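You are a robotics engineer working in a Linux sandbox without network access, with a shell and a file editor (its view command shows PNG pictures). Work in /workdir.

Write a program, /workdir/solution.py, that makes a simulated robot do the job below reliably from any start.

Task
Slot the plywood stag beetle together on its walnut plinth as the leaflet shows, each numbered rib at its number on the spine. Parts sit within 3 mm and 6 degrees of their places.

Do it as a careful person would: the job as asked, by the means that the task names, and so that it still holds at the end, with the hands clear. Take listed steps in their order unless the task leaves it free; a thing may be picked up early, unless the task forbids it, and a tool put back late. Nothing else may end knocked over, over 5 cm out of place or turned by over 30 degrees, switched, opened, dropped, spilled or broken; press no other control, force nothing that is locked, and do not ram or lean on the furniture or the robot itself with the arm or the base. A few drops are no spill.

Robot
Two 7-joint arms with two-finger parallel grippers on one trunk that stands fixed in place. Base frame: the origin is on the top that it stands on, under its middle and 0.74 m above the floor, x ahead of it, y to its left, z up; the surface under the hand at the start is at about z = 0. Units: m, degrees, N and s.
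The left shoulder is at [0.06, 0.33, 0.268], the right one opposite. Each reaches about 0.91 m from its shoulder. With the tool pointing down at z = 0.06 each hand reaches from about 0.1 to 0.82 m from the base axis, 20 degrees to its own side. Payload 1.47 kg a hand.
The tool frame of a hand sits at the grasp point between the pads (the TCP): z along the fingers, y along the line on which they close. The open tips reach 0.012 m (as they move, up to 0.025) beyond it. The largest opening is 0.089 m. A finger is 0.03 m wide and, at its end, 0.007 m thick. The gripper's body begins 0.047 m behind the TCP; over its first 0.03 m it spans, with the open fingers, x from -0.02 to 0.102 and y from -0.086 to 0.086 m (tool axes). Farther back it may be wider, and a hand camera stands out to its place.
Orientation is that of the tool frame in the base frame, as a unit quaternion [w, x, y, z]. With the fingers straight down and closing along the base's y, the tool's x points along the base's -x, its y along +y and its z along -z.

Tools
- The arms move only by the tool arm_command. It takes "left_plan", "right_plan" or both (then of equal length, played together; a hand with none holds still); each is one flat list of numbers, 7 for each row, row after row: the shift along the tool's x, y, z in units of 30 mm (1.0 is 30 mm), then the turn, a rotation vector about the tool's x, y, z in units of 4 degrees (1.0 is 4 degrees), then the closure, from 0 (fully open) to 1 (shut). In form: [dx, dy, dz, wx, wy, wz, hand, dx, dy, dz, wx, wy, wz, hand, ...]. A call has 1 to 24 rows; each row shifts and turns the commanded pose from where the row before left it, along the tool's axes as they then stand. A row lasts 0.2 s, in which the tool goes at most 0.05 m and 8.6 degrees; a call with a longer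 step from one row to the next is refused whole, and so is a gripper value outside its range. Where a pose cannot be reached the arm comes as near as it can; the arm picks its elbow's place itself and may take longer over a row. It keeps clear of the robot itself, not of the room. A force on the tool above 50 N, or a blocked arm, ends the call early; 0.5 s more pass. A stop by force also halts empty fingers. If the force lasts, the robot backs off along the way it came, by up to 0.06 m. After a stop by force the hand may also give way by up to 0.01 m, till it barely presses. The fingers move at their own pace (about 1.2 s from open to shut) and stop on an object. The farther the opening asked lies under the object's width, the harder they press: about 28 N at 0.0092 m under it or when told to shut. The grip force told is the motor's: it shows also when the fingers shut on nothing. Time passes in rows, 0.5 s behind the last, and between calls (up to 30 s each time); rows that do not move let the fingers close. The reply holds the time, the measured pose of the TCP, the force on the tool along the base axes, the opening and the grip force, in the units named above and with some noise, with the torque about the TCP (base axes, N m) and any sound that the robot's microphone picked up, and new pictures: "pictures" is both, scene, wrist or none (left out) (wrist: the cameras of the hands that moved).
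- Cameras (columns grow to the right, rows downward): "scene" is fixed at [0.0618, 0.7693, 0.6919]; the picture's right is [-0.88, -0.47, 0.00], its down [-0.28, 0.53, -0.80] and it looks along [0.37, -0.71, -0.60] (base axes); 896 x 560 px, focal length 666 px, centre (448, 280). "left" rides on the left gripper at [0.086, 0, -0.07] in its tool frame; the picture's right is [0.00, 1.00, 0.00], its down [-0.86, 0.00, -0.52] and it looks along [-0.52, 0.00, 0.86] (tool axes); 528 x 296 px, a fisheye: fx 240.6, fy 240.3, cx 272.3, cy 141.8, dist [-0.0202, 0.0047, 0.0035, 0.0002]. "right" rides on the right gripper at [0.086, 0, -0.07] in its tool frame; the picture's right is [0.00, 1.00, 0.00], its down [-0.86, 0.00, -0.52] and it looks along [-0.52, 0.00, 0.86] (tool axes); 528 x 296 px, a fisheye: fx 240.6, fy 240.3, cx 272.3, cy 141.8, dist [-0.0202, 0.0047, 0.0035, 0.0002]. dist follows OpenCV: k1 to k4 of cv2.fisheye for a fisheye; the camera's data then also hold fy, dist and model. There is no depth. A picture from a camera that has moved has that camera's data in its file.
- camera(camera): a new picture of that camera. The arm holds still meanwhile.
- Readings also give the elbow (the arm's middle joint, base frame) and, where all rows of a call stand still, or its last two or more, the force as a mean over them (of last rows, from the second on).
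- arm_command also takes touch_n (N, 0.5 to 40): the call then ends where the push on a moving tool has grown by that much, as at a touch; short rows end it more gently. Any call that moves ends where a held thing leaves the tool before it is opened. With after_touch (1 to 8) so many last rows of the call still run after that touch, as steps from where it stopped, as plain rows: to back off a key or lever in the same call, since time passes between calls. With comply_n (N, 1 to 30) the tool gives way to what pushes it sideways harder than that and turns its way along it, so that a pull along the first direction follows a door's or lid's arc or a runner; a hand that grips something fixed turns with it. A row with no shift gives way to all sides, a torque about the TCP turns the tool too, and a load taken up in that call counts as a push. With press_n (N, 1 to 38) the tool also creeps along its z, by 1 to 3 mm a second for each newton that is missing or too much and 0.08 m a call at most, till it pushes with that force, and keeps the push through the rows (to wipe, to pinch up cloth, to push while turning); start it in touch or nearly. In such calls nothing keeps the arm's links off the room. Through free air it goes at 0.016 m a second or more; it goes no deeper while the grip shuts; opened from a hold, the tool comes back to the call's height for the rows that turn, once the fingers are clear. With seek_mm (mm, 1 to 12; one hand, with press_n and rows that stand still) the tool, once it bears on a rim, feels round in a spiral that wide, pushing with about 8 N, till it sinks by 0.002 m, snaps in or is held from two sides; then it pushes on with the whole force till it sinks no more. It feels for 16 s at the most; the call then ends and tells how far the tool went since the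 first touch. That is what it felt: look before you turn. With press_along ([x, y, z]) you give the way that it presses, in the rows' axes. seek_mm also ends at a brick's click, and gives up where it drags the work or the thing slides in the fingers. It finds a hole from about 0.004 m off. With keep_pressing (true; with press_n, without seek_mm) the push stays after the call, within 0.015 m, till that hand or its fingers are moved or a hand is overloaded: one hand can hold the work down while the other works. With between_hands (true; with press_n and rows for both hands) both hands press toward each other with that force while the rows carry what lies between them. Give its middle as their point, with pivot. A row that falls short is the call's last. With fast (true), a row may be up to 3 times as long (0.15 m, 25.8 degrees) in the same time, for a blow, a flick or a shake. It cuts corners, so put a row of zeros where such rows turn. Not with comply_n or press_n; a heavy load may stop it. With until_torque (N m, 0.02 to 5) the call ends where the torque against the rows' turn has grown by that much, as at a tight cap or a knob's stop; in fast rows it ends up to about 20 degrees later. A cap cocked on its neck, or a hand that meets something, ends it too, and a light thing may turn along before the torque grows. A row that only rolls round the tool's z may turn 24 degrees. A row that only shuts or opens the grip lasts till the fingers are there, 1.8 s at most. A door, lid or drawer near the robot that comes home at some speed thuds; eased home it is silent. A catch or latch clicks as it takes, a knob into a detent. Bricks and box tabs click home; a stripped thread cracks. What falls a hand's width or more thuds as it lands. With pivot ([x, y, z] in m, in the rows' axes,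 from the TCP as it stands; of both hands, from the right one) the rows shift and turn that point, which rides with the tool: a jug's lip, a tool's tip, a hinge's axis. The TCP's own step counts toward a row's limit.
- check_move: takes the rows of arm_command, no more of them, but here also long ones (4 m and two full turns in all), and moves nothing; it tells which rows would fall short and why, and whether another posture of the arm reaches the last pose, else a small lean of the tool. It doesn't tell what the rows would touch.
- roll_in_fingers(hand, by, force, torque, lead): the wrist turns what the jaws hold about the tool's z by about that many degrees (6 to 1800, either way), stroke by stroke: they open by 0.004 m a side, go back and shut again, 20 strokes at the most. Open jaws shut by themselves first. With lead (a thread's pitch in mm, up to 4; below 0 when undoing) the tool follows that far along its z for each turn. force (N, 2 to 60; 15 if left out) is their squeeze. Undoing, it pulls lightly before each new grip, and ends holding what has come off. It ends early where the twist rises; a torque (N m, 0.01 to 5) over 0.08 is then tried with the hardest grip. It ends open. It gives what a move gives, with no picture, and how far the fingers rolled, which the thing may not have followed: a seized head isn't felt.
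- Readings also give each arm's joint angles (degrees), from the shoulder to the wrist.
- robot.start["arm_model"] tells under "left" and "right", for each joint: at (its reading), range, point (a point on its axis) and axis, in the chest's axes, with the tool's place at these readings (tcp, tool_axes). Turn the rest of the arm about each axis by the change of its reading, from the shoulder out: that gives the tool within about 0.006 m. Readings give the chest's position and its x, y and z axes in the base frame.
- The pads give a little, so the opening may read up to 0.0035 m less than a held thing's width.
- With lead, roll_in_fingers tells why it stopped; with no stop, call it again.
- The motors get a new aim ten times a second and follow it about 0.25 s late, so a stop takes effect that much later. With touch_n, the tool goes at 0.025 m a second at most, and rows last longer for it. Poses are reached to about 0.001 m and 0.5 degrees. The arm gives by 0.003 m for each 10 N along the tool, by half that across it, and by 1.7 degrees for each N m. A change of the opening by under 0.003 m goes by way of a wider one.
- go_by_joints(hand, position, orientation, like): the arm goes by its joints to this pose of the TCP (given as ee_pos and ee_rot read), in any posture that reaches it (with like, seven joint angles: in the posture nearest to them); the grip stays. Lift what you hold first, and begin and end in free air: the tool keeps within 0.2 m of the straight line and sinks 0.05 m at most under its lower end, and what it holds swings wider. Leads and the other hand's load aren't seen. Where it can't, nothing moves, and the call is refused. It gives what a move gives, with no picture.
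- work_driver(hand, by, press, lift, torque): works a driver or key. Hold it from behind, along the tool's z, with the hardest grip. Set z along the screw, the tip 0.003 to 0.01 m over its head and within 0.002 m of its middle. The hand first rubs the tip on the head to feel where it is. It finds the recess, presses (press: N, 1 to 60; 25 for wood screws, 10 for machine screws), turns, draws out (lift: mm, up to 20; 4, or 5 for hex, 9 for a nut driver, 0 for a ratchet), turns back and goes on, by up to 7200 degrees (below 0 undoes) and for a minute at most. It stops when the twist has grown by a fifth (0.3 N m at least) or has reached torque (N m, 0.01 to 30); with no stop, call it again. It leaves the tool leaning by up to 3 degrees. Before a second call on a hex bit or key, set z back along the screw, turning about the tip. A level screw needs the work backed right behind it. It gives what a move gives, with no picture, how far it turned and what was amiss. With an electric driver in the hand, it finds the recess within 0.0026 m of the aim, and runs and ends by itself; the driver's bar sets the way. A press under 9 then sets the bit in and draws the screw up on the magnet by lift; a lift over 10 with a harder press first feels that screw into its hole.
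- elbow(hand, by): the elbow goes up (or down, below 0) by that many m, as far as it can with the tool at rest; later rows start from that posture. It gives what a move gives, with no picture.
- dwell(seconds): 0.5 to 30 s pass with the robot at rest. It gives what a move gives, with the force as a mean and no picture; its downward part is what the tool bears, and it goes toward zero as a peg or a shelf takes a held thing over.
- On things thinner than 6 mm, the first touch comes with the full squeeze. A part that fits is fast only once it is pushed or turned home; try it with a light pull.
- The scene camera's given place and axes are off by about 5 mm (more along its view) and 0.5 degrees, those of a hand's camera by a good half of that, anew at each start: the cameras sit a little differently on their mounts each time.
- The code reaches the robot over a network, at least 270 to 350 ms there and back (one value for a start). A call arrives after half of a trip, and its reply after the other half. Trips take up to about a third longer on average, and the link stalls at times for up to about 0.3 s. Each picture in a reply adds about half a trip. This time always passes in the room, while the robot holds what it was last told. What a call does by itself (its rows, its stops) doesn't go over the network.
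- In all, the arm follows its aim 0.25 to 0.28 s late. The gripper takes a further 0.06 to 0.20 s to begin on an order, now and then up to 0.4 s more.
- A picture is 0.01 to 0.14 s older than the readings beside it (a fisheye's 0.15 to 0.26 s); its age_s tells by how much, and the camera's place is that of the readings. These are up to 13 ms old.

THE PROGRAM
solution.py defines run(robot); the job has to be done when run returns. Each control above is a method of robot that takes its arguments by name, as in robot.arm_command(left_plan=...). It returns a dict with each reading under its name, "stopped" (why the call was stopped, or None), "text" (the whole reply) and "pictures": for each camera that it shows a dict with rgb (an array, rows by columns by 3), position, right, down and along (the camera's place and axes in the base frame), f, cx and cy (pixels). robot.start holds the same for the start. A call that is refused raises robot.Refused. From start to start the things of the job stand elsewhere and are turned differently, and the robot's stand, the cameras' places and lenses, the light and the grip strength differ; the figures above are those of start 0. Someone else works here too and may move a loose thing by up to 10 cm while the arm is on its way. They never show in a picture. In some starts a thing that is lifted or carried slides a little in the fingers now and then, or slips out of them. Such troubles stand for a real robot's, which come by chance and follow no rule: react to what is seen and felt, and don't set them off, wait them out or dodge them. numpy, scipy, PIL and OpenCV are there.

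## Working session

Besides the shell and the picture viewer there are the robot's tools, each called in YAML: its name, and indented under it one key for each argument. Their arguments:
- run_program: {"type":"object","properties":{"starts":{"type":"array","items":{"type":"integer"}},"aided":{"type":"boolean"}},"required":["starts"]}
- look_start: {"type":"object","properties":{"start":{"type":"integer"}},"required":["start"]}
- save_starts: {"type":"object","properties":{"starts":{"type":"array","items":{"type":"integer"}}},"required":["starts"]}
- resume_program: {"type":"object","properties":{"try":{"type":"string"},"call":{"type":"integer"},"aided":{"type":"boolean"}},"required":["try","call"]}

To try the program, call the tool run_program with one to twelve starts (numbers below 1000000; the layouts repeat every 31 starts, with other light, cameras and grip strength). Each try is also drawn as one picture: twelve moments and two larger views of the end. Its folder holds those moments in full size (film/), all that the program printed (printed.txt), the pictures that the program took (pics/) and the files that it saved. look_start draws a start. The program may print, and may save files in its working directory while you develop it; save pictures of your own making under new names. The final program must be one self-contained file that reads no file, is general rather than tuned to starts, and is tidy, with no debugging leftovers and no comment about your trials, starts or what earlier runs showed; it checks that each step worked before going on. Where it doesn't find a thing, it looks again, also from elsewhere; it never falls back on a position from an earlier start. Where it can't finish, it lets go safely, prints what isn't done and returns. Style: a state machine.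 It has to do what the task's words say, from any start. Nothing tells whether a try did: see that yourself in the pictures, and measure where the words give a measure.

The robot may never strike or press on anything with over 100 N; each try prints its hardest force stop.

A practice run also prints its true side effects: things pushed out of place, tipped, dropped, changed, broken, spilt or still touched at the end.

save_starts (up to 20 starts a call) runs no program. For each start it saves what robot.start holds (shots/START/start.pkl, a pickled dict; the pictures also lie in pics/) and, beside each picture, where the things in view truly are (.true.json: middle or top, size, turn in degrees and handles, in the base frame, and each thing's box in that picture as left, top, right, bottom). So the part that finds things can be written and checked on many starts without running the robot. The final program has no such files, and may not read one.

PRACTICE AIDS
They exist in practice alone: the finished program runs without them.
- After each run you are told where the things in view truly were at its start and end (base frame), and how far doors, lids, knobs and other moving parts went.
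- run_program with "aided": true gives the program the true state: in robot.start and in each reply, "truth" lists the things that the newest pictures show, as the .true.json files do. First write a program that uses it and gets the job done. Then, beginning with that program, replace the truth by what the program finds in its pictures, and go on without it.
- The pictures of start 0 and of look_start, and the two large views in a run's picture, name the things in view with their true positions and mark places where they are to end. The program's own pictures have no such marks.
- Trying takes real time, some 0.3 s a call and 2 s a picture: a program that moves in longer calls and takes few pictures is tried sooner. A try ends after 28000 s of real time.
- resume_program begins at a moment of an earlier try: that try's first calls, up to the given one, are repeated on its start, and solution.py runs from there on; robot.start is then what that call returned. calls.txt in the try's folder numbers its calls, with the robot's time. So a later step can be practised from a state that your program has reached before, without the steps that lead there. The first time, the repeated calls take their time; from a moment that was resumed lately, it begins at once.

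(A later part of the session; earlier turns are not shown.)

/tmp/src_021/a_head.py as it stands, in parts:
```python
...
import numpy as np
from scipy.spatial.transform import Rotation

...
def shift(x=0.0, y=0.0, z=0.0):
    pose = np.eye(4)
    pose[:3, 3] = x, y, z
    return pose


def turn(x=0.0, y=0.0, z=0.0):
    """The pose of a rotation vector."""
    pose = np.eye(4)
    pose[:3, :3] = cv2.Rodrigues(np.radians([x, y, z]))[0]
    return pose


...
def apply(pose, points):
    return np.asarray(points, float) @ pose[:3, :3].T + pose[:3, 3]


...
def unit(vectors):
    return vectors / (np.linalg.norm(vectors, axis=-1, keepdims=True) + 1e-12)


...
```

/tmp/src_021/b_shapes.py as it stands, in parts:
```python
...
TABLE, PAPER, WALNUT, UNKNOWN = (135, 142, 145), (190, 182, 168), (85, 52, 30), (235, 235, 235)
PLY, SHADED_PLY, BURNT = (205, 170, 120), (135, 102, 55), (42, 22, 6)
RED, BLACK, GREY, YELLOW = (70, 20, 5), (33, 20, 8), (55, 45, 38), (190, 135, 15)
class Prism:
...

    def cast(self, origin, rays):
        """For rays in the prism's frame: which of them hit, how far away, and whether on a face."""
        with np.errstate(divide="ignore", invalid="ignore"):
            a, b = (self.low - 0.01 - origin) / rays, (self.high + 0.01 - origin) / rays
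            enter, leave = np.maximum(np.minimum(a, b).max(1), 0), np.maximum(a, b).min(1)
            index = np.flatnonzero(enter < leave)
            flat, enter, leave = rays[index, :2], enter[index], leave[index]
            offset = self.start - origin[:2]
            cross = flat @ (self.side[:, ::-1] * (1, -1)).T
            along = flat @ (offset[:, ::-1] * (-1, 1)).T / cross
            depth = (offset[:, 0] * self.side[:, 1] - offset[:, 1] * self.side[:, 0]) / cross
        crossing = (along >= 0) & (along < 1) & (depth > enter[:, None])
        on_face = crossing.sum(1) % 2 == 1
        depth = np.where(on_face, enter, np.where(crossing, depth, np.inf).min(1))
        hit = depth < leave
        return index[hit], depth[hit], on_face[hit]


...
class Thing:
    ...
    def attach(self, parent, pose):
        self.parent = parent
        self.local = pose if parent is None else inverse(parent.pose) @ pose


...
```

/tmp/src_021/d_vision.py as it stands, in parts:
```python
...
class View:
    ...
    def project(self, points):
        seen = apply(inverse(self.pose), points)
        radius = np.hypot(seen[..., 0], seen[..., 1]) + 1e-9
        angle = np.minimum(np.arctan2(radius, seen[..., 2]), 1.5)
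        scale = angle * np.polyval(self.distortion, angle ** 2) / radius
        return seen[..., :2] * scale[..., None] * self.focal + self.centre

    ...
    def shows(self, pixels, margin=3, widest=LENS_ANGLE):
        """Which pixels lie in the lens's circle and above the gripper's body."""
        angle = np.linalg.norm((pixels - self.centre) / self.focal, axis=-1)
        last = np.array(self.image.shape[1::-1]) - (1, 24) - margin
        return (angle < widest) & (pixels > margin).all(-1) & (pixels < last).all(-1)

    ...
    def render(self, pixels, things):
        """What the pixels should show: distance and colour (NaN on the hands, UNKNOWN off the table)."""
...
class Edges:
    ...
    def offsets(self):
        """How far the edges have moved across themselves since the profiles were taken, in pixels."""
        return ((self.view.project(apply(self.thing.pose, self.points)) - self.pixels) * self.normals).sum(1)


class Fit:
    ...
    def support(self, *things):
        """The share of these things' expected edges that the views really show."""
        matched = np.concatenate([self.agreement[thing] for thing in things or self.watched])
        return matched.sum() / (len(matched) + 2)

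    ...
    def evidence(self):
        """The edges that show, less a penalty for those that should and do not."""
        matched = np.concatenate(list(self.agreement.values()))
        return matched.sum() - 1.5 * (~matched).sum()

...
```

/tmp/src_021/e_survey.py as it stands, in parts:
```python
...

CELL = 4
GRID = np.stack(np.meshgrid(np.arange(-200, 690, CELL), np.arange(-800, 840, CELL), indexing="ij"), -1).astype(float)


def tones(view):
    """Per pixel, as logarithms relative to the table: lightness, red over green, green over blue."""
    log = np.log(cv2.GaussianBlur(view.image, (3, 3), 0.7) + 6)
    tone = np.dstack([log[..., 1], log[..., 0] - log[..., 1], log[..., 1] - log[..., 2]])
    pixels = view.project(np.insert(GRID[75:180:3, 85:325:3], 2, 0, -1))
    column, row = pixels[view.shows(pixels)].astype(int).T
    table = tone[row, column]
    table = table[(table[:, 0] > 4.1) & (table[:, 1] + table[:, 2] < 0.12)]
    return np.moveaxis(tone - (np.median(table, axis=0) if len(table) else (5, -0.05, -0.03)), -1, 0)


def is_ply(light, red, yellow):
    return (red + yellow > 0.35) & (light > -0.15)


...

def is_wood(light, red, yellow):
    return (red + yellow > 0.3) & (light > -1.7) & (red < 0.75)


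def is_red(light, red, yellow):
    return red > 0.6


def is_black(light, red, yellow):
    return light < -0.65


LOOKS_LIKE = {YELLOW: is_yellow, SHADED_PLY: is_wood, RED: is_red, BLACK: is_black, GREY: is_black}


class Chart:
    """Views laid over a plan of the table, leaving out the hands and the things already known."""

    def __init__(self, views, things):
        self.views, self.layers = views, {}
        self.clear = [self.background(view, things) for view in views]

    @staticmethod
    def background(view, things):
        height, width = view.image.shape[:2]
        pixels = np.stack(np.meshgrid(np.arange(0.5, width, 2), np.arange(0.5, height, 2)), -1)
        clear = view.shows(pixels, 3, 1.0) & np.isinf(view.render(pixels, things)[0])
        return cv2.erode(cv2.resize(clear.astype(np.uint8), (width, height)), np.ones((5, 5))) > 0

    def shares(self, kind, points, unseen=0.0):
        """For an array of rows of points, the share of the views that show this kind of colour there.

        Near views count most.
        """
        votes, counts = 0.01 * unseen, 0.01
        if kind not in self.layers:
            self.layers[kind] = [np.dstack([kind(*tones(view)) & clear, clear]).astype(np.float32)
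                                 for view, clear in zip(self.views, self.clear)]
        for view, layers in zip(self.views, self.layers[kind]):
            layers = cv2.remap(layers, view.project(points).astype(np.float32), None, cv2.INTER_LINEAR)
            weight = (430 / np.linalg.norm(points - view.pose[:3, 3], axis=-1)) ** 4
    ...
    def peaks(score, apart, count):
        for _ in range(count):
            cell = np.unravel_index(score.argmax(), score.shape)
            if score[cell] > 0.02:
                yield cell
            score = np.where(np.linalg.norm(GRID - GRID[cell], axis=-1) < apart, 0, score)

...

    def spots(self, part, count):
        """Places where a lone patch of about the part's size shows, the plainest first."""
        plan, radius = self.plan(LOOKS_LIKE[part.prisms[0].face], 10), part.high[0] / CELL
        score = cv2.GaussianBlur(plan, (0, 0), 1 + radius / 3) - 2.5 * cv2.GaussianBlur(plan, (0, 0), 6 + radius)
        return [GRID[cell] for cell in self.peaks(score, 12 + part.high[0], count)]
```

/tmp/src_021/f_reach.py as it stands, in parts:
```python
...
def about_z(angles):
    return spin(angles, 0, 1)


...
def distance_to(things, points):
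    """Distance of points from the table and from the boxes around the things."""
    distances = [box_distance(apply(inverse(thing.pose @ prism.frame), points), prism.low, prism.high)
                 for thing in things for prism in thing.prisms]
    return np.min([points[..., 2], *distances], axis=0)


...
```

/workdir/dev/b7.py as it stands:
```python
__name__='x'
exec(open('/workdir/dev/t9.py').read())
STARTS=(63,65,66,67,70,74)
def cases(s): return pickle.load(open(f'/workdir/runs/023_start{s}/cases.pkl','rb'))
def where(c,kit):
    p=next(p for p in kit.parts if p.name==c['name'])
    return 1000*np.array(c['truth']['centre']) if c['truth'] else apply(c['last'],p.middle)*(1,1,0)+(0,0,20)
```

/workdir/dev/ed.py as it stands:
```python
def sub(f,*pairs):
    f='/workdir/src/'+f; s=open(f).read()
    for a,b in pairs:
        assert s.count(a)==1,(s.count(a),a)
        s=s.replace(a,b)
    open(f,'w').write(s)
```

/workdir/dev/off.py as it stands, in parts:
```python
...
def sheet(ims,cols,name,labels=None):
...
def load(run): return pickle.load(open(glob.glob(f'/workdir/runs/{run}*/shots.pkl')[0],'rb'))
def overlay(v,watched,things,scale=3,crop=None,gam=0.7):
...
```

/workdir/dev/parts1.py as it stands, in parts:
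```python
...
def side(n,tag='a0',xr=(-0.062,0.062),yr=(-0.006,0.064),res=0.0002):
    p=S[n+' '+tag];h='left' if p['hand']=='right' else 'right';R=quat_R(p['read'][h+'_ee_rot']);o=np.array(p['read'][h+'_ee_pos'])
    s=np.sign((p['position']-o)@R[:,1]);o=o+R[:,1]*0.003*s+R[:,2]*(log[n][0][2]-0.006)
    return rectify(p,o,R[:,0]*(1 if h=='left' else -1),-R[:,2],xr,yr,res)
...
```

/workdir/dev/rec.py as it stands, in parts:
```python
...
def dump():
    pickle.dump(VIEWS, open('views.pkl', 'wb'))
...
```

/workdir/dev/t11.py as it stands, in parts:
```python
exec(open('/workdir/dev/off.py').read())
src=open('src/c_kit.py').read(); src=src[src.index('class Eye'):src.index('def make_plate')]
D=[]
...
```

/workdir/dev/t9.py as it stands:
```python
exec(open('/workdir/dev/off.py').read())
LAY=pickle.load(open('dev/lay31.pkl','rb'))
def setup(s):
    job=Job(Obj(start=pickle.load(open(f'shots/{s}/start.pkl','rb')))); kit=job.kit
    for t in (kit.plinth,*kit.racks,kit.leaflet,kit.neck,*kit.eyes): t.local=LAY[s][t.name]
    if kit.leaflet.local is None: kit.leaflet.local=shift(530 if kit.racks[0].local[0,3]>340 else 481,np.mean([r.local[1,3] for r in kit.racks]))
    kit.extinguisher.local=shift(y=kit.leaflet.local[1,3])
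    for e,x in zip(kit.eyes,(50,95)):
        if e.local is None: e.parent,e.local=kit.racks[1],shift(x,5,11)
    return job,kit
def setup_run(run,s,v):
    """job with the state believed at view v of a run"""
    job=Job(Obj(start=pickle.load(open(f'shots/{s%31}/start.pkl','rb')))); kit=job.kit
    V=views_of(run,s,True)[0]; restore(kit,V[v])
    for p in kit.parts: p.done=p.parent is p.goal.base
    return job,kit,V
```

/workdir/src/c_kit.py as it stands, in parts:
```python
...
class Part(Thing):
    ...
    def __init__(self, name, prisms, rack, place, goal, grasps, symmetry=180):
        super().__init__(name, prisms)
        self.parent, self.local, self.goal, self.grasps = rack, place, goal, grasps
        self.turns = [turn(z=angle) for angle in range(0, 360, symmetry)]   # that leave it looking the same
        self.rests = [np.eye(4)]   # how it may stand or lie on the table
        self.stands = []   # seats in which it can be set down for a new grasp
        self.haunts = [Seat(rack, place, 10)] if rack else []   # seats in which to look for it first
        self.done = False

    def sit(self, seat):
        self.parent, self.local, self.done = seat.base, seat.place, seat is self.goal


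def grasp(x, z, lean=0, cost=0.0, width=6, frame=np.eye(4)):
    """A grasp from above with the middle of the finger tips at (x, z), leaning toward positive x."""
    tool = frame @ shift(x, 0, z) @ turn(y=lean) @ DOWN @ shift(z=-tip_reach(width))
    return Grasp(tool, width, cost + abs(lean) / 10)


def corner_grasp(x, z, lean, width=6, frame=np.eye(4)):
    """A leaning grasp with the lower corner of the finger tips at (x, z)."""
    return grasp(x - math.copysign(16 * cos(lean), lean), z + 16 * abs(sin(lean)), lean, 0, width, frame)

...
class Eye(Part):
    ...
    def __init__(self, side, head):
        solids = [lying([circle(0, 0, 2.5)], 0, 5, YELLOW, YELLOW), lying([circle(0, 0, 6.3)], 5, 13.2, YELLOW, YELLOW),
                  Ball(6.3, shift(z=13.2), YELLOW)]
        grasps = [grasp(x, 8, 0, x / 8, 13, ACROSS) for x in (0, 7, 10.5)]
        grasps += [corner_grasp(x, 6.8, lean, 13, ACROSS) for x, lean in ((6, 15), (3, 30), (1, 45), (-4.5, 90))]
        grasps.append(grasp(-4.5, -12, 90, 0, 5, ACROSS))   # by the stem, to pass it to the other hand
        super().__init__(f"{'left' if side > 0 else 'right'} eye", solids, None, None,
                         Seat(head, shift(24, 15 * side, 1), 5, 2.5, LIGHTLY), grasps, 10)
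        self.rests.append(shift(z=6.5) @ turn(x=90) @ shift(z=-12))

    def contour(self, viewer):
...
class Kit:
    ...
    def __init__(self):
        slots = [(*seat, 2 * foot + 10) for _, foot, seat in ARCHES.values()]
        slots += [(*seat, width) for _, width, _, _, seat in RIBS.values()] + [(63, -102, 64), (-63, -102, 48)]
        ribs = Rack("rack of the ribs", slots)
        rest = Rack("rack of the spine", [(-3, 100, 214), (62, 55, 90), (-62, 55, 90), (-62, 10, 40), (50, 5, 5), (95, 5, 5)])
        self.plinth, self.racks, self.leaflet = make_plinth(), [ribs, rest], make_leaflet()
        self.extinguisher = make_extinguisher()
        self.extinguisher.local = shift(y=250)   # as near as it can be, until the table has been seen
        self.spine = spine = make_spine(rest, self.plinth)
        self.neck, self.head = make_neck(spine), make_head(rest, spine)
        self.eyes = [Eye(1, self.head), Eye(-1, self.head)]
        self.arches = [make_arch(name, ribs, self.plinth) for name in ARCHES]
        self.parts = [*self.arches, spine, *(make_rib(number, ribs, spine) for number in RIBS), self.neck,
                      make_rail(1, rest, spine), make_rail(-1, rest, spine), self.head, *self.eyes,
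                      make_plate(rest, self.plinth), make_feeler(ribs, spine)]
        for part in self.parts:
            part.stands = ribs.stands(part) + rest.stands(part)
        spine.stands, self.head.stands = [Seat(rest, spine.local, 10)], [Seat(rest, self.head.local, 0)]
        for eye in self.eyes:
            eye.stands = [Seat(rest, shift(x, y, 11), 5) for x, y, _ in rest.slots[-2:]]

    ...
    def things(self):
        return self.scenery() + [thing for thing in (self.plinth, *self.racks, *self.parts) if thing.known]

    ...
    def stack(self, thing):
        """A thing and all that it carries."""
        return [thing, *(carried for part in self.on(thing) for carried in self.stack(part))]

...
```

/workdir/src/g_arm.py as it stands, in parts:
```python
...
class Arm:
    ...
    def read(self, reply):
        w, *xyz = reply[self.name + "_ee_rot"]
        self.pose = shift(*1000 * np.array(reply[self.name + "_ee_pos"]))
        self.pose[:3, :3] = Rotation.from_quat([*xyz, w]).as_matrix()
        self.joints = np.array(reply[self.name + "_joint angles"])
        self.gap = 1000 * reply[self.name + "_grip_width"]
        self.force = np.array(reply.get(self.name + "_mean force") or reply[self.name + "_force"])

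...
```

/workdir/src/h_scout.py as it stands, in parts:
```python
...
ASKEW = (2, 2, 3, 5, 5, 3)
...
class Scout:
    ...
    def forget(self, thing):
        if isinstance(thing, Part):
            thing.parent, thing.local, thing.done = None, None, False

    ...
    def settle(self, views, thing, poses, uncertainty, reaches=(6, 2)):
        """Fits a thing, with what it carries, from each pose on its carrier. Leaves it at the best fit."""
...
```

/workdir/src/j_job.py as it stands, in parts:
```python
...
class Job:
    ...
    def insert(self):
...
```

View /workdir/pics/v.png

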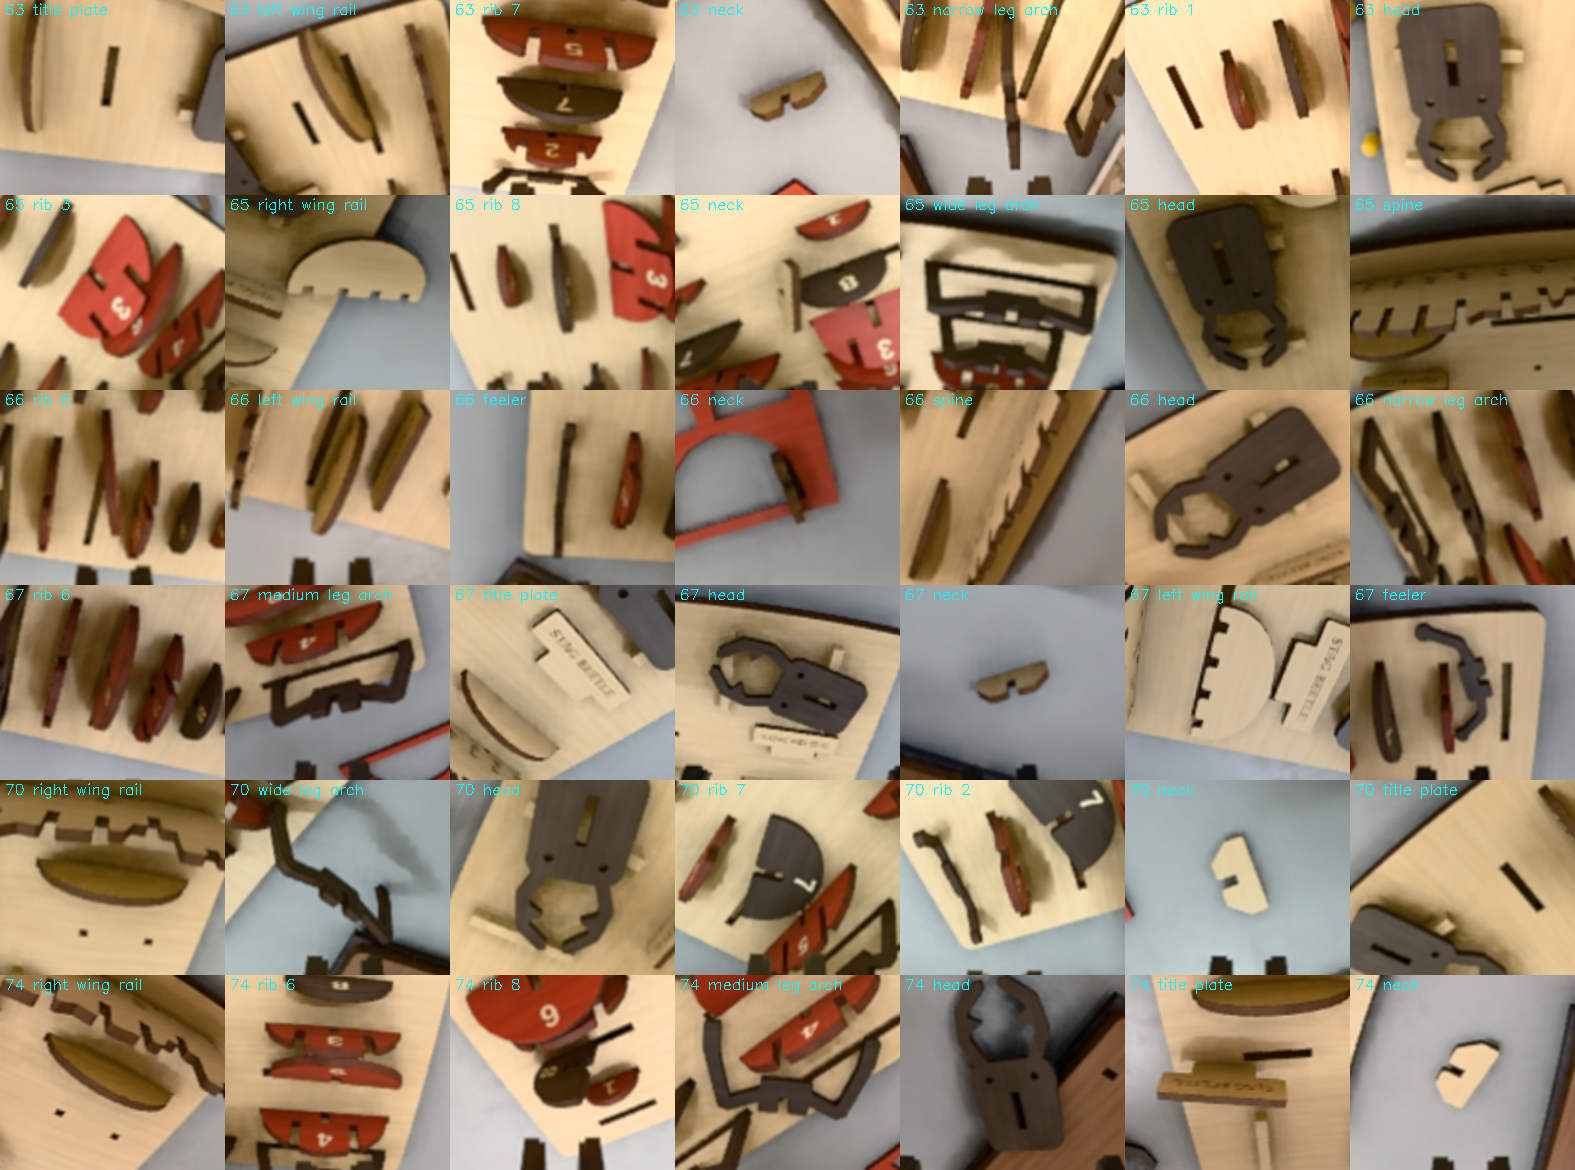

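```bash
cd /workdir && cat > /tmp/e.py <<'E'
exec(open('/workdir/dev/ed.py').read())
s=open('/workdir/src/e_survey.py').read()
a=s.index('def tones(view)'); b=s.index('def is_ply')
s=s[:a]+'''def tones(view):
    """Per pixel, as logarithms relative to the table: lightness, red over green, green over blue."""
    log = np.log(cv2.GaussianBlur(view.image, (3, 3), 0.7) + 6)
    tone = np.dstack([log[..., 1], log[..., 0] - log[..., 1], log[..., 1] - log[..., 2]])
    pixels = view.project(np.insert(GRID[60:180:3, 95:320:3], 2, 0, -1))
    column, row = pixels[view.shows(pixels)].astype(int).T
    bright = np.vstack([tone[row, column][tone[row, column, 0] > 4.1], (5, 0, 0)])
    coolest = bright[bright[:, 1:].sum(1).argsort()[:1 + len(bright) // 2]]
    return tone - np.median(coolest, axis=0)


'''+s[b:]
a=s.index('def is_wood'); b=s.index('    @staticmethod\n    def peaks')
s=s[:a]+'''def is_wood(light, red, yellow):
    return (red + yellow > 0.3) & (red < 0.75)


def is_red(light, red, yellow):
    return red > 0.6


def is_black(light, red, yellow):
    return (light < -0.55) & (red < 0.75)


LOOKS_LIKE = {YELLOW: is_yellow, SHADED_PLY: is_wood, RED: is_red, BLACK: is_black, GREY: is_black}


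class Chart:
    """Views laid over the table, as far as they show it or the bare tops of the known things."""

    def __init__(self, views, things):
        self.views, self.things = views, things
        self.sheets = [self.sort_out(view) for view in views]

    def sort_out(self, view):
        """A view's tones, where it should show a bare surface, and where something may be lying on that."""
        height, width = view.image.shape[:2]
        pixels = np.stack(np.meshgrid(np.arange(0.5, width, 2), np.arange(0.5, height, 2)), -1)
        expected, tone = view.render(pixels, self.things)[1], tones(view)
        bare, odd = np.zeros((2, height, width), bool)
        for surface in (TABLE, PLY, WALNUT):
            zone = view.shows(pixels, 3, 1.0) & (expected == surface).all(-1)
            zone = cv2.erode(cv2.resize(zone.astype(np.uint8), (width, height)), np.ones((5, 5))) > 0
            if zone.any():
                change = np.linalg.norm((tone - np.median(tone[zone], axis=0)) / (0.7, 0.3, 0.6), axis=-1)
                bare, odd = bare | zone, odd | zone & ((change > 1) | (surface == TABLE))
        return np.moveaxis(tone, -1, 0), bare, odd

    def shares(self, kind, points, unseen=0.0):
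        """For an array of rows of points, the share of the views that show this kind of colour there.

        Near views count most.
        """
        votes, counts = 0.01 * unseen, 0.01
        for view, (tone, bare, odd) in zip(self.views, self.sheets):
            layers = np.dstack([kind(*tone) & odd, bare]).astype(np.float32)
            layers = cv2.remap(layers, view.project(points).astype(np.float32), None, cv2.INTER_LINEAR)
            weight = (430 / np.linalg.norm(points - view.pose[:3, 3], axis=-1).clip(330)) ** 4
            votes, counts = votes + weight * layers[..., 0], counts + weight * layers[..., 1]
        return votes / counts

    def plan(self, kind, height, unseen=0.0):
        return self.shares(kind, np.insert(GRID, 2, height, -1), unseen)

'''+s[b:]
a=s.index('    def spots(')
s=s[:a]+'''    def spots(self, part, likelihood, count):
        """Places where a lone patch of about the part's size shows, the plainest and likeliest first."""
        plan = np.max([self.plan(LOOKS_LIKE[part.prisms[0].face], height) for height in (8, 22, 36)], axis=0)
        radius = part.high[0] / CELL
        score = cv2.GaussianBlur(plan ** 2, (0, 0), 1 + radius / 3) - 1.5 * cv2.GaussianBlur(plan, (0, 0), 6 + radius)
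        return [GRID[cell] for cell in self.peaks(score * likelihood, 12 + part.high[0], count)]


class Hull:
    """The space around a spot, rated by how well the views there agree with the colour of a lost part."""

    VOXEL = 2

    def __init__(self, chart, part, spot):
        reach = part.radius + 25
        self.part, self.corner = part, np.r_[spot - reach, -3]
        points = self.corner + np.stack(np.mgrid[:2 * reach:self.VOXEL, :2 * reach:self.VOXEL, :100:self.VOXEL], -1)
        self.rating = chart.shares(LOOKS_LIKE[part.prisms[0].face], points.reshape(len(points), -1, 3), 0.4)
        self.rating = self.rating.reshape(points.shape[:3])
        slabs = [thing for thing in chart.things if not isinstance(thing, Part)]
        self.rating[distance_to(slabs, points) < -0.5] = -0.3
        weights = self.rating.clip(0.01).ravel() ** 5
        self.random = np.random.default_rng(0)
        self.seeds = self.random.choice(points.reshape(-1, 3), 12000, p=weights / weights.sum())
        self.probes = part.probes() - part.middle

    def rate(self, rating, axes, middles, outside):
        """For poses of the part, how much better the space within it is rated than that around it."""
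        points = middles[:, None] + (axes @ self.probes.reshape(-1, 3).T).transpose(0, 2, 1)
        index = ((points - self.corner) / self.VOXEL + 0.5).astype(int).clip(0, np.array(rating.shape) - 1)
        return rating[tuple(np.moveaxis(index, -1, 0))].reshape(len(axes), 2, -1).mean(2) @ (1, -outside)

    def poses(self, resting, count):
        """The part's most likely poses, each with its merit: resting on a level surface, or else lying anyhow."""
        part, random, number = self.part, self.random, len(self.seeds)
        rests = np.array(part.rests)[random.integers(len(part.rests), size=number)]
        axes = about_z(random.uniform(0, 360, number)) @ rests[:, :3, :3]
        if not resting:
            axes = Rotation.from_rotvec(random.normal(0, 0.4, (number, 3))).as_matrix() @ axes
        middles = self.seeds - np.einsum("nij,nj->ni", axes, random.choice(self.probes[0], number))
        if resting:
            middles[:, 2] = rests[:, 2] @ np.r_[part.middle, 1] + random.choice(LEVELS, number)
        free = np.array([1, 1, not resting, not resting, not resting, 1])
        for blur, keep in ((4, 240), (2.5, 120), (1.5, 60), (0.8, 60)):
            rate = partial(self.rate, gaussian_filter(self.rating, blur / self.VOXEL), outside=0.8 - blur / 8)
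            best = np.argsort(-rate(axes, middles))[:keep]
            axes, middles = axes[best], middles[best]
            for _ in range(4):
                steps = np.insert(random.normal(0, 0.8 * blur, (keep, 9, 6)) * free, 0, 0, axis=1).reshape(-1, 6)
                axes = Rotation.from_rotvec(2 * steps[:, 3:] / part.radius).as_matrix() @ axes.repeat(10, axis=0)
                middles = steps[:, :3] + middles.repeat(10, axis=0)
                merits = rate(axes, middles).reshape(keep, 10)
                best = 10 * np.arange(keep) + merits.argmax(1)
                axes, middles, merits = axes[best], middles[best], merits.max(1)
        found = []
        for k in np.argsort(-merits):
            pose = np.vstack([np.c_[axes[k], middles[k] - axes[k] @ part.middle], (0, 0, 0, 1)])
            if len(found) < count and all(part.distance(pose, other) > 3 for _, other in found):
                found.append((merits[k], pose))
        return found

'''
open('/workdir/src/e_survey.py','w').write(s)
sub('e_survey.py',("CELL = 4\n","CELL = 4\nLEVELS = 0, 16, 24   # of the table and the tops of the racks and the plinth\n"))
sub('a_head.py',("from scipy.spatial","from scipy.ndimage import gaussian_filter\nfrom scipy.spatial"))
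sub('b_shapes.py',('''    def cast(self, origin, rays):
        """For rays in''','''    def offset_outline(self, count, offsets):
        """Rows of points spread evenly along the outline, half way up, moved outward by each of the offsets."""
        corners = self.loops[0]
        sides = self.side[:len(corners)]
        ends = np.linalg.norm(sides, axis=1).cumsum()
        along = (np.arange(count) + 0.5) * ends[-1] / count
        k = np.searchsorted(ends, along)
        points = corners[k] + sides[k] + unit(sides[k]) * (along - ends[k])[:, None]
        out = unit(sides[k])[:, ::-1] * (1, -1) * np.sign(cv2.contourArea(corners.astype(np.float32), True))
        return np.array([apply(self.frame, np.insert(points + offset * out, 2, 0, axis=1)) for offset in offsets])

    def cast(self, origin, rays):
        """For rays in'''))
sub('c_kit.py',('''        self.rests = [np.eye(4)]   # how it may stand or lie on the table
''','''        self.rests = [shift(z=-apply(turn(x=angle), self.points)[:, 2].min()) @ turn(x=angle)
                      for angle in (0, 90, -90, 180)]   # how it may stand or lie on the table
'''),
('''seat is self.goal

''','''seat is self.goal

    def probes(self):
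        """A row of points just inside the part, and one of points a little outside."""
        return self.prisms[0].offset_outline(48, (-1.5, 3.5))

    def distance(self, a, b):
        """How far any bit of the part moves between two poses, apart from turns that leave it the same."""
        ends = self.points[::9]
        return min(np.linalg.norm(apply(a @ symmetry, ends) - apply(b, ends), axis=1).max() for symmetry in self.turns)

'''),
('''        self.rests.append(shift(z=6.5) @ turn(x=90) @ shift(z=-12))
''','''        self.rests = self.rests[:2]

    def probes(self):
        rings = ((1, 1.5), (4.5, 7), (4.5, 13), (2, 17)), ((6.5, 0), (9.5, 7), (9.5, 15), (5, 21))
        return np.array([np.vstack([about_z(range(0, 360, 60)) @ (radius, 0, z) for radius, z in row]) for row in rings])
'''),
('''        self.extinguisher.local = shift(y=250)   # as near as it can be, until the table has been seen
''',''))
E
python /tmp/e.py && cat >> dev/b7.py <<'E'
def guess(sc,chart,p,spot,verbose=False):
    H=Hull(chart,p,spot); out=[]
    for resting,unc in ((True,RESTING2),(False,ASKEW))[:1 if p.glossy else 2]:
        P=H.poses(resting,6); p.parent=None
        f=sc.settle(chart.views,p,[q for _,q in P],unc,(5,2,2)); T=p.pose
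        m=H.rate(H.rating,T[None,:3,:3],apply(T,p.middle)[None],0.7)[0]
        out.append((f.evidence(),f.support(),m,T,P[0][0]))
    sc.forget(p); return out
RESTING2=(2,2,0,0,0,5)
def tilt(T): return np.degrees(np.arccos(np.clip(T[2,2],-1,1)))
E
cat > dev/b8.py <<'E'
exec(open('/workdir/dev/b7.py').read())
res={}
for s in map(int,sys.argv[2:]):
    C=cases(s); found={}
    for c in C:
        job,kit,V=setup_run('023',s,c['first']); sc=job.scout; N={p.name:p for p in kit.parts}; p=N[c['name']]
        kit.extinguisher.local=shift(y=kit.leaflet.local[1,3])
        for n,T in found.items(): N[n].attach(None,T)
        t0=time.time(); ch=Chart(V[c['first']:c['first']+10],kit.things()); last=apply(c['last'],p.middle)[:2]
        like=(np.abs(GRID[...,1]-kit.leaflet.pose[1,3])<600)*(GRID[...,0]>-50)*(0.3+0.7*np.exp(-(np.linalg.norm(GRID-last,axis=-1)/150)**2))
        S=ch.spots(p,like,6); w=where(c,kit); d=[int(math.dist(x,w[:2])) for x in S]; t1=time.time()
        spot=S[int(np.argmin(d))] if d and min(d)<(45 if c['truth'] else 120) else w[:2]
        ch=Chart(V[c['first']+10:c['end']],kit.things()); out=guess(sc,ch,p,spot)
        k=int(out[-1][0]>out[0][0]+8); T=out[k][3]; found[c['name']]=T
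        ctr=apply(T,p.middle); e=np.linalg.norm(ctr-w)
        print(s,'%-15s'%p.name,'%-28s'%d,' | '.join('%4.0f %.2f %.2f'%o[:3] for o in out),'RF'[k],'err %.1f tilt %.0f/%d'%(e,tilt(T),c['truth']['tilt']) if c['truth'] else 'z %.0f tilt %.0f'%(ctr[2],tilt(T)),'%.0f+%.0fs'%(t1-t0,time.time()-t1),flush=True)
        p.attach(None,T); res[s,p.name]=(T,overlay(V[c['end']-1],[p],kit.things(),2,(225,195)))
pickle.dump(res,open(sys.argv[1],'wb'))
E
cat > dev/b8.sh <<'E'
export OMP_NUM_THREADS=1 OPENBLAS_NUM_THREADS=1; cd /workdir
(python dev/b8.py /tmp/a.pkl 63 65 66 > /tmp/a.txt 2>&1 & python dev/b8.py /tmp/b.pkl 67 70 74 > /tmp/b.txt 2>&1; wait); cat /tmp/a.txt /tmp/b.txt
python - <<'F'
exec(open('/workdir/dev/off.py').read())
R={**pickle.load(open('/tmp/a.pkl','rb')),**pickle.load(open('/tmp/b.pkl','rb'))}; pickle.dump({k:v[0] for k,v in R.items()},open('dev/drops.pkl','wb'))
sheet([v[1] for v in R.values()],7,'v',['%d %s'%k for k in R])
F
E
sh dev/b8.sh
```

```text
63 title plate     [96, 334, 170, 282, 107, 138] -237 0.25 0.46 | -176 0.31 0.30 F z 29 tilt 163 1+3s
63 left wing rail  [112, 76, 165, 224, 279, 605] -156 0.32 0.49 | -236 0.10 0.57 R err 90.0 tilt 180/0 1+3s
63 rib 7           [5, 138, 519, 629, 680, 616] -137 0.32 0.32 |  -74 0.27 0.48 F err 59.1 tilt 22/0 1+3s
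63 neck            [3, 195, 155, 469, 455, 689]  224 0.97 0.84 |  224 0.98 0.85 R err 0.5 tilt 180/180 1+1s
63 narrow leg arch [68, 141, 448, 596, 47, 161]  210 0.95 0.38 |  220 0.97 0.38 F err 0.4 tilt 0/0 1+4s
63 rib 1           [5, 361, 333, 109, 428, 294]  -42 0.44 0.34 |  -30 0.48 0.39 F err 8.9 tilt 4/16 1+2s
63 head            [9, 415, 394, 210, 662]       260 0.73 0.61 |  631 0.91 0.62 F z 29 tilt 180 1+6s
65 rib 3           [5, 51, 235, 338, 277]       -186 0.25 0.38 | -126 0.31 0.38 F err 13.9 tilt 93/48 1+3s
65 right wing rail [33, 130, 181, 143, 227, 242] -242 0.22 0.34 |  134 0.73 0.30 F z 17 tilt 87 1+3s
65 rib 8           [7, 89, 126, 344, 702, 684]   -19 0.55 0.44 |  105 0.91 0.38 F err 2.7 tilt 2/11 1+3s
65 neck            [95, 113, 97, 645, 703, 85]   -80 0.35 0.59 |  -92 0.30 0.55 R err 37.8 tilt 180/24 1+2s
65 wide leg arch   [115, 90, 598, 586, 401, 637]  -82 0.49 0.34 |  277 0.95 0.43 F err 0.2 tilt 0/0 1+4s
65 head            [9, 409, 431, 396, 211]      -127 0.54 0.49 |  624 0.88 0.54 F z 29 tilt 0 1+6s
65 spine           [279, 161]                   -634 0.07 0.39 | -319 0.16 0.35 F err 284.1 tilt 49/0 1+4s
66 rib 6           [7, 237]                       95 0.77 0.78 |  100 0.80 0.75 R err 1.1 tilt 0/0 1+3s
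66 left wing rail  [134, 263, 154, 207, 90, 402] -214 0.16 0.42 | -156 0.26 0.51 F err 101.0 tilt 1/0 1+3s
66 feeler          [683, 900, 638, 373, 96, 263]  -40 0.49 0.33 | -124 0.24 0.43 R err 92.2 tilt 0/3 1+2s
66 neck            [155, 253, 192, 614, 280, 223] -114 0.40 0.63 |   86 0.75 0.60 F err 1.1 tilt 170/169 1+2s
66 spine           [444, 212, 334, 49, 408]     -268 0.11 0.41 | -180 0.12 0.22 F err 234.7 tilt 17/0 1+4s
66 head            [7, 376, 383, 365, 190, 493]   -2 0.60 0.62 |  638 0.88 0.58 F z 29 tilt 180 1+6s
66 narrow leg arch [642, 586, 426, 251, 170, 551]  -85 0.47 0.31 |  239 0.92 0.43 F err 0.9 tilt 0/0 1+4s
67 rib 6           [3, 223, 991]                -122 0.34 0.43 | -104 0.38 0.56 F err 9.7 tilt 121/7 1+4s
67 medium leg arch [45, 313, 26, 753, 734, 670] -117 0.47 0.51 | -260 0.18 0.39 R err 4.6 tilt 0/6 1+4s
67 title plate     [95, 106, 491, 122, 157, 650] -134 0.31 0.49 | -142 0.32 0.40 R z 32 tilt 180 1+2s
67 head            [11, 198, 392, 330, 330, 575]  106 0.65 0.67 |  666 0.92 0.68 F z 29 tilt 0 1+6s
67 neck            [3, 443, 116, 392, 456, 543]  218 0.96 0.83 |  230 0.98 0.86 F err 0.7 tilt 179/180 1+2s
67 left wing rail  [87, 128, 462, 180, 631, 66] -344 0.08 0.54 | -294 0.08 0.54 F err 121.6 tilt 27/90 1+3s
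67 feeler          [9, 622, 646, 378, 586, 51]   182 0.87 0.85 |  190 0.88 0.85 F err 0.4 tilt 90/90 1+3s
70 right wing rail [138, 65, 332, 276, 84, 748] -108 0.31 0.45 |  -77 0.33 0.31 F z 34 tilt 2 1+2s
70 wide leg arch   [429, 547, 549, 457, 217, 77] -201 0.38 0.38 |  384 0.98 0.61 F err 0.7 tilt 9/9 1+4s
70 head            [20, 389, 215, 382, 642, 509]   85 0.64 0.77 |  802 0.95 0.77 F z 29 tilt 0 1+6s
70 rib 7           [10, 546, 662, 116, 623, 531] -194 0.17 0.39 |  -32 0.42 0.54 F err 59.9 tilt 23/90 1+3s
70 rib 2           [2, 333, 484, 426]             81 0.75 0.65 |   85 0.75 0.60 R err 0.6 tilt 0/0 1+3s
70 neck            [6, 599, 197, 238, 476, 443]  218 0.95 0.93 |  222 0.96 0.93 R err 0.2 tilt 90/90 1+2s
70 title plate     [70, 105, 243, 196, 85, 286] -204 0.26 0.41 | -145 0.32 0.53 F z 33 tilt 162 1+2s
74 right wing rail [139, 65, 75, 372, 319, 12]   -90 0.42 0.47 | -102 0.35 0.30 R z 36 tilt 0 1+3s
74 rib 6           [4, 60, 252, 52, 321, 210]   -169 0.31 0.48 |   94 0.80 0.52 F err 0.8 tilt 43/43 1+3s
74 rib 8           [10, 761, 655, 163, 759, 152] -146 0.27 0.37 | -102 0.34 0.35 F err 8.0 tilt 105/106 1+3s
74 medium leg arch [24, 559, 717, 44, 112, 138]  346 0.93 0.80 |  348 0.93 0.79 R err 0.6 tilt 90/90 1+5s
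74 head            [1, 339, 288, 386]           -690 0.15 0.47 | -645 0.28 0.38 F z 15 tilt 149 1+6s
74 title plate     [134, 291, 6, 337, 73, 241]   154 0.80 0.46 |  126 0.77 0.58 R z 32 tilt 0 1+2s
74 neck            [2, 123, 134, 269, 435, 130]  207 0.93 0.90 |  210 0.94 0.89 R err 0.5 tilt 90/90 1+2s
```

```bash
cd /workdir && cat > /tmp/t.py <<'E'
exec(open('/workdir/dev/b7.py').read())
ims=[];labs=[]
for s,i in ((63,0),(65,0),(67,0),(66,1),(70,3)):
    c=cases(s)[i]; job,kit,V=setup_run('023',s,c['first']); p=next(p for p in kit.parts if p.name==c['name'])
    ch=Chart(V[c['first']+10:c['end']],kit.things())
    for v,(tone,bare,odd) in zip(ch.views,ch.sheets):
        im=v.image*(0.5+0.5*bare[...,None]); im[LOOKS_LIKE[p.prisms[0].face](*tone)&odd]+=(0,60,150)
        ims.append(im); labs.append('%d %s'%(s,p.name))
sheet(ims,3,'v',labs)
E
python /tmp/t.py
```

```text
(no output)
```

View /workdir/pics/v.png

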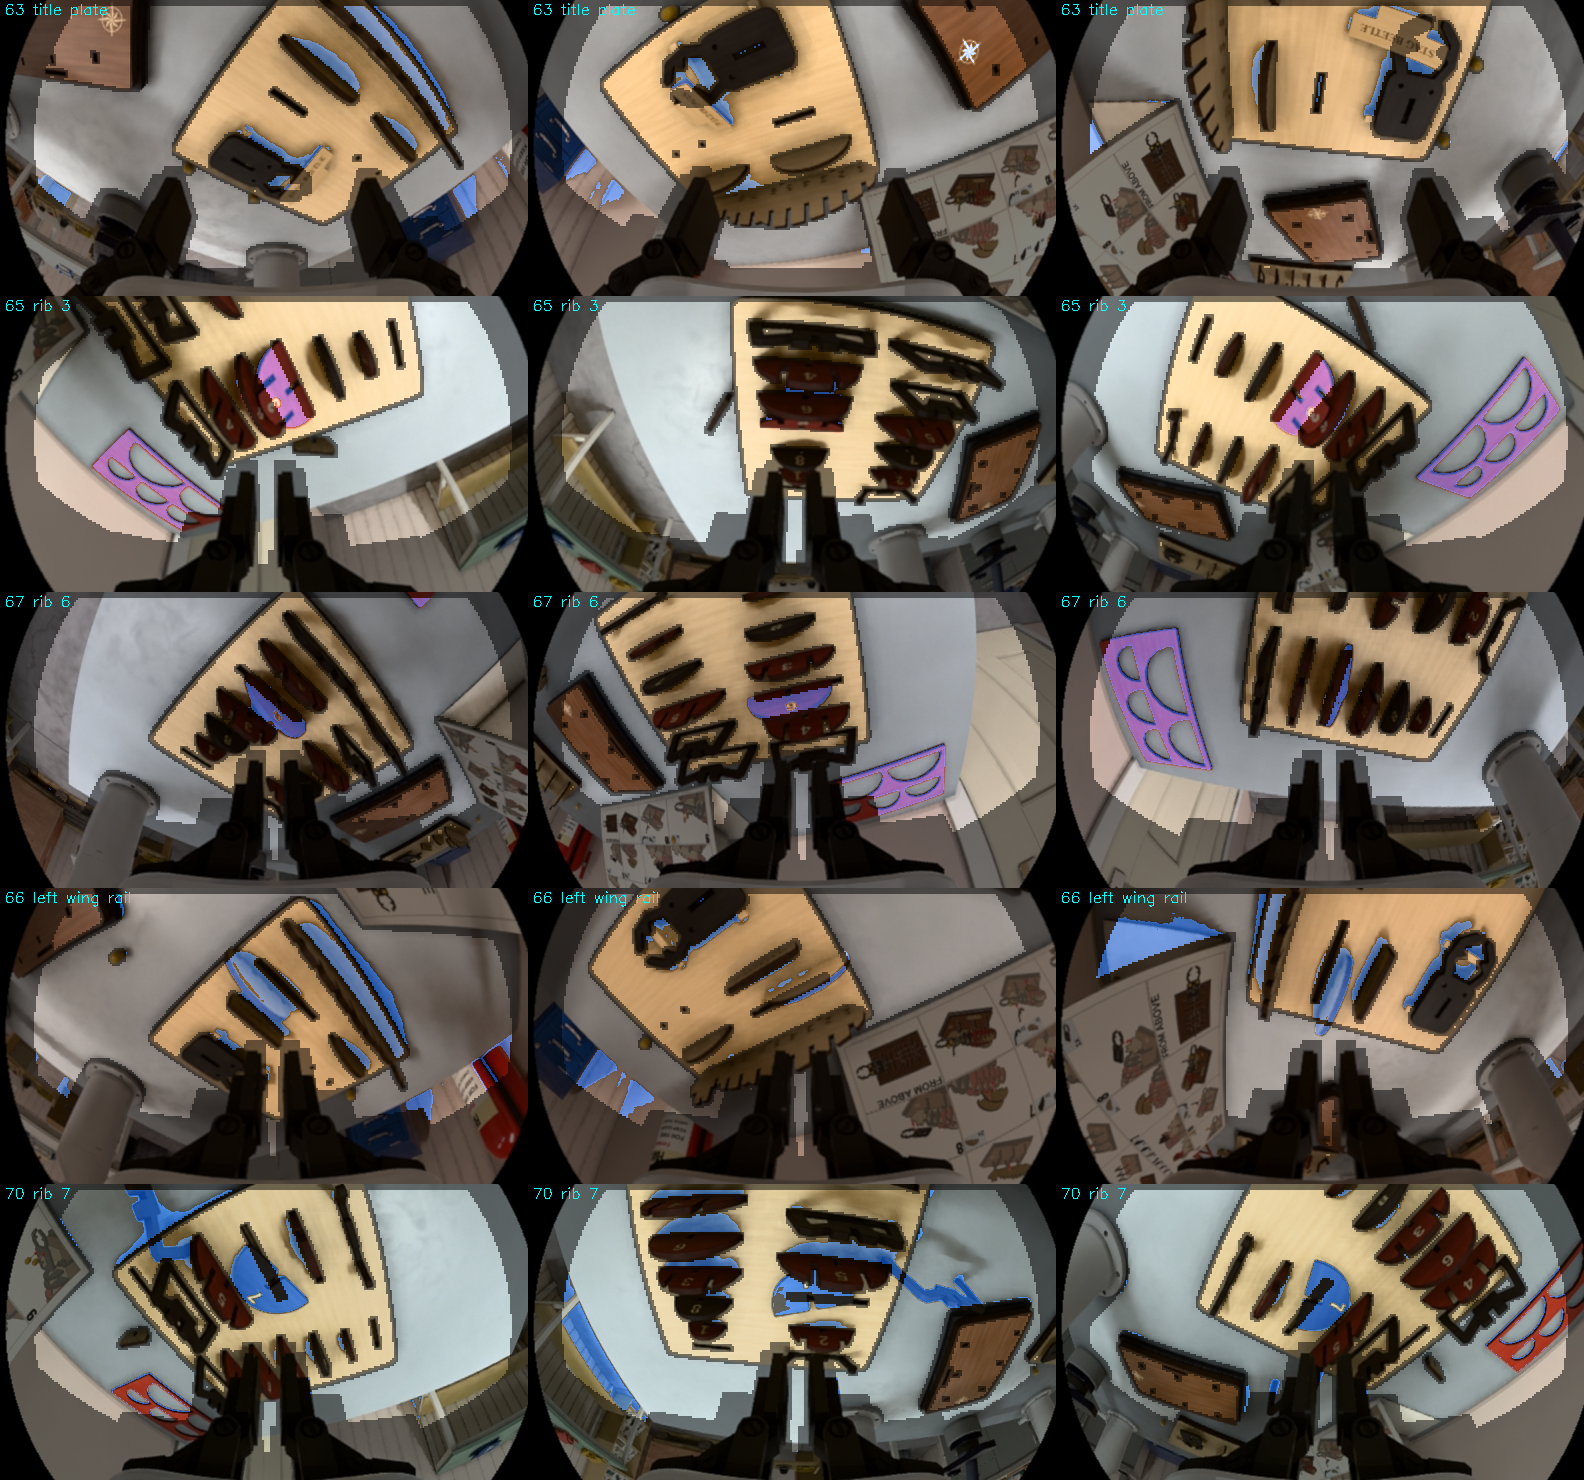

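```bash
cd /workdir && cat > /tmp/t.py <<'E'
exec(open('/workdir/dev/b7.py').read())
ims=[];labs=[]
for s,i in ((63,0),(65,0),(67,0),(66,1)):
    c=cases(s)[i]; job,kit,V=setup_run('023',s,c['first']); p=next(p for p in kit.parts if p.name==c['name'])
    w=where(c,kit)
    O=sorted(V[c['first']:c['first']+10],key=lambda v:np.linalg.norm(v.project(w)-v.centre))[:2]
    for v in V[c['first']+10:c['end']]+O:
        t=time.time(); pixels=np.stack(np.meshgrid(np.arange(528.),np.arange(296.)),-1); depth,col=v.render(pixels,kit.things()); t=time.time()-t
        pic=np.dstack([np.nan_to_num(col),4*depth.clip(0,2000)]).astype(np.float32)
        known=cv2.morphologyEx(pic,cv2.MORPH_GRADIENT,np.ones((3,3))).max(-1)>30
        known=cv2.dilate(known.astype(np.uint8),cv2.getStructuringElement(cv2.MORPH_CROSS,(3,3)))>0
        L=(110*np.log((v.image+25)/28)).clip(0,255).astype(np.uint8)
        E=cv2.Canny(L,50,90,L2gradient=True)>0
        im=v.image*(1-0.4*known[...,None]); im[E&~known]=(0,255,255); im[E&known]=(0,0,255)
        R=80 if v not in O else 50
        ims.append(cv2.resize(cv2.getRectSubPix(im.astype(np.float32),(2*R,2*R),tuple(map(float,v.project(w).round()+.5))),(320,320),interpolation=0)); labs.append('%d %s %.1f'%(s,p.name,t))
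sheet(ims,5,'v',labs)
E
python /tmp/t.py
```

```text
(no output)
```

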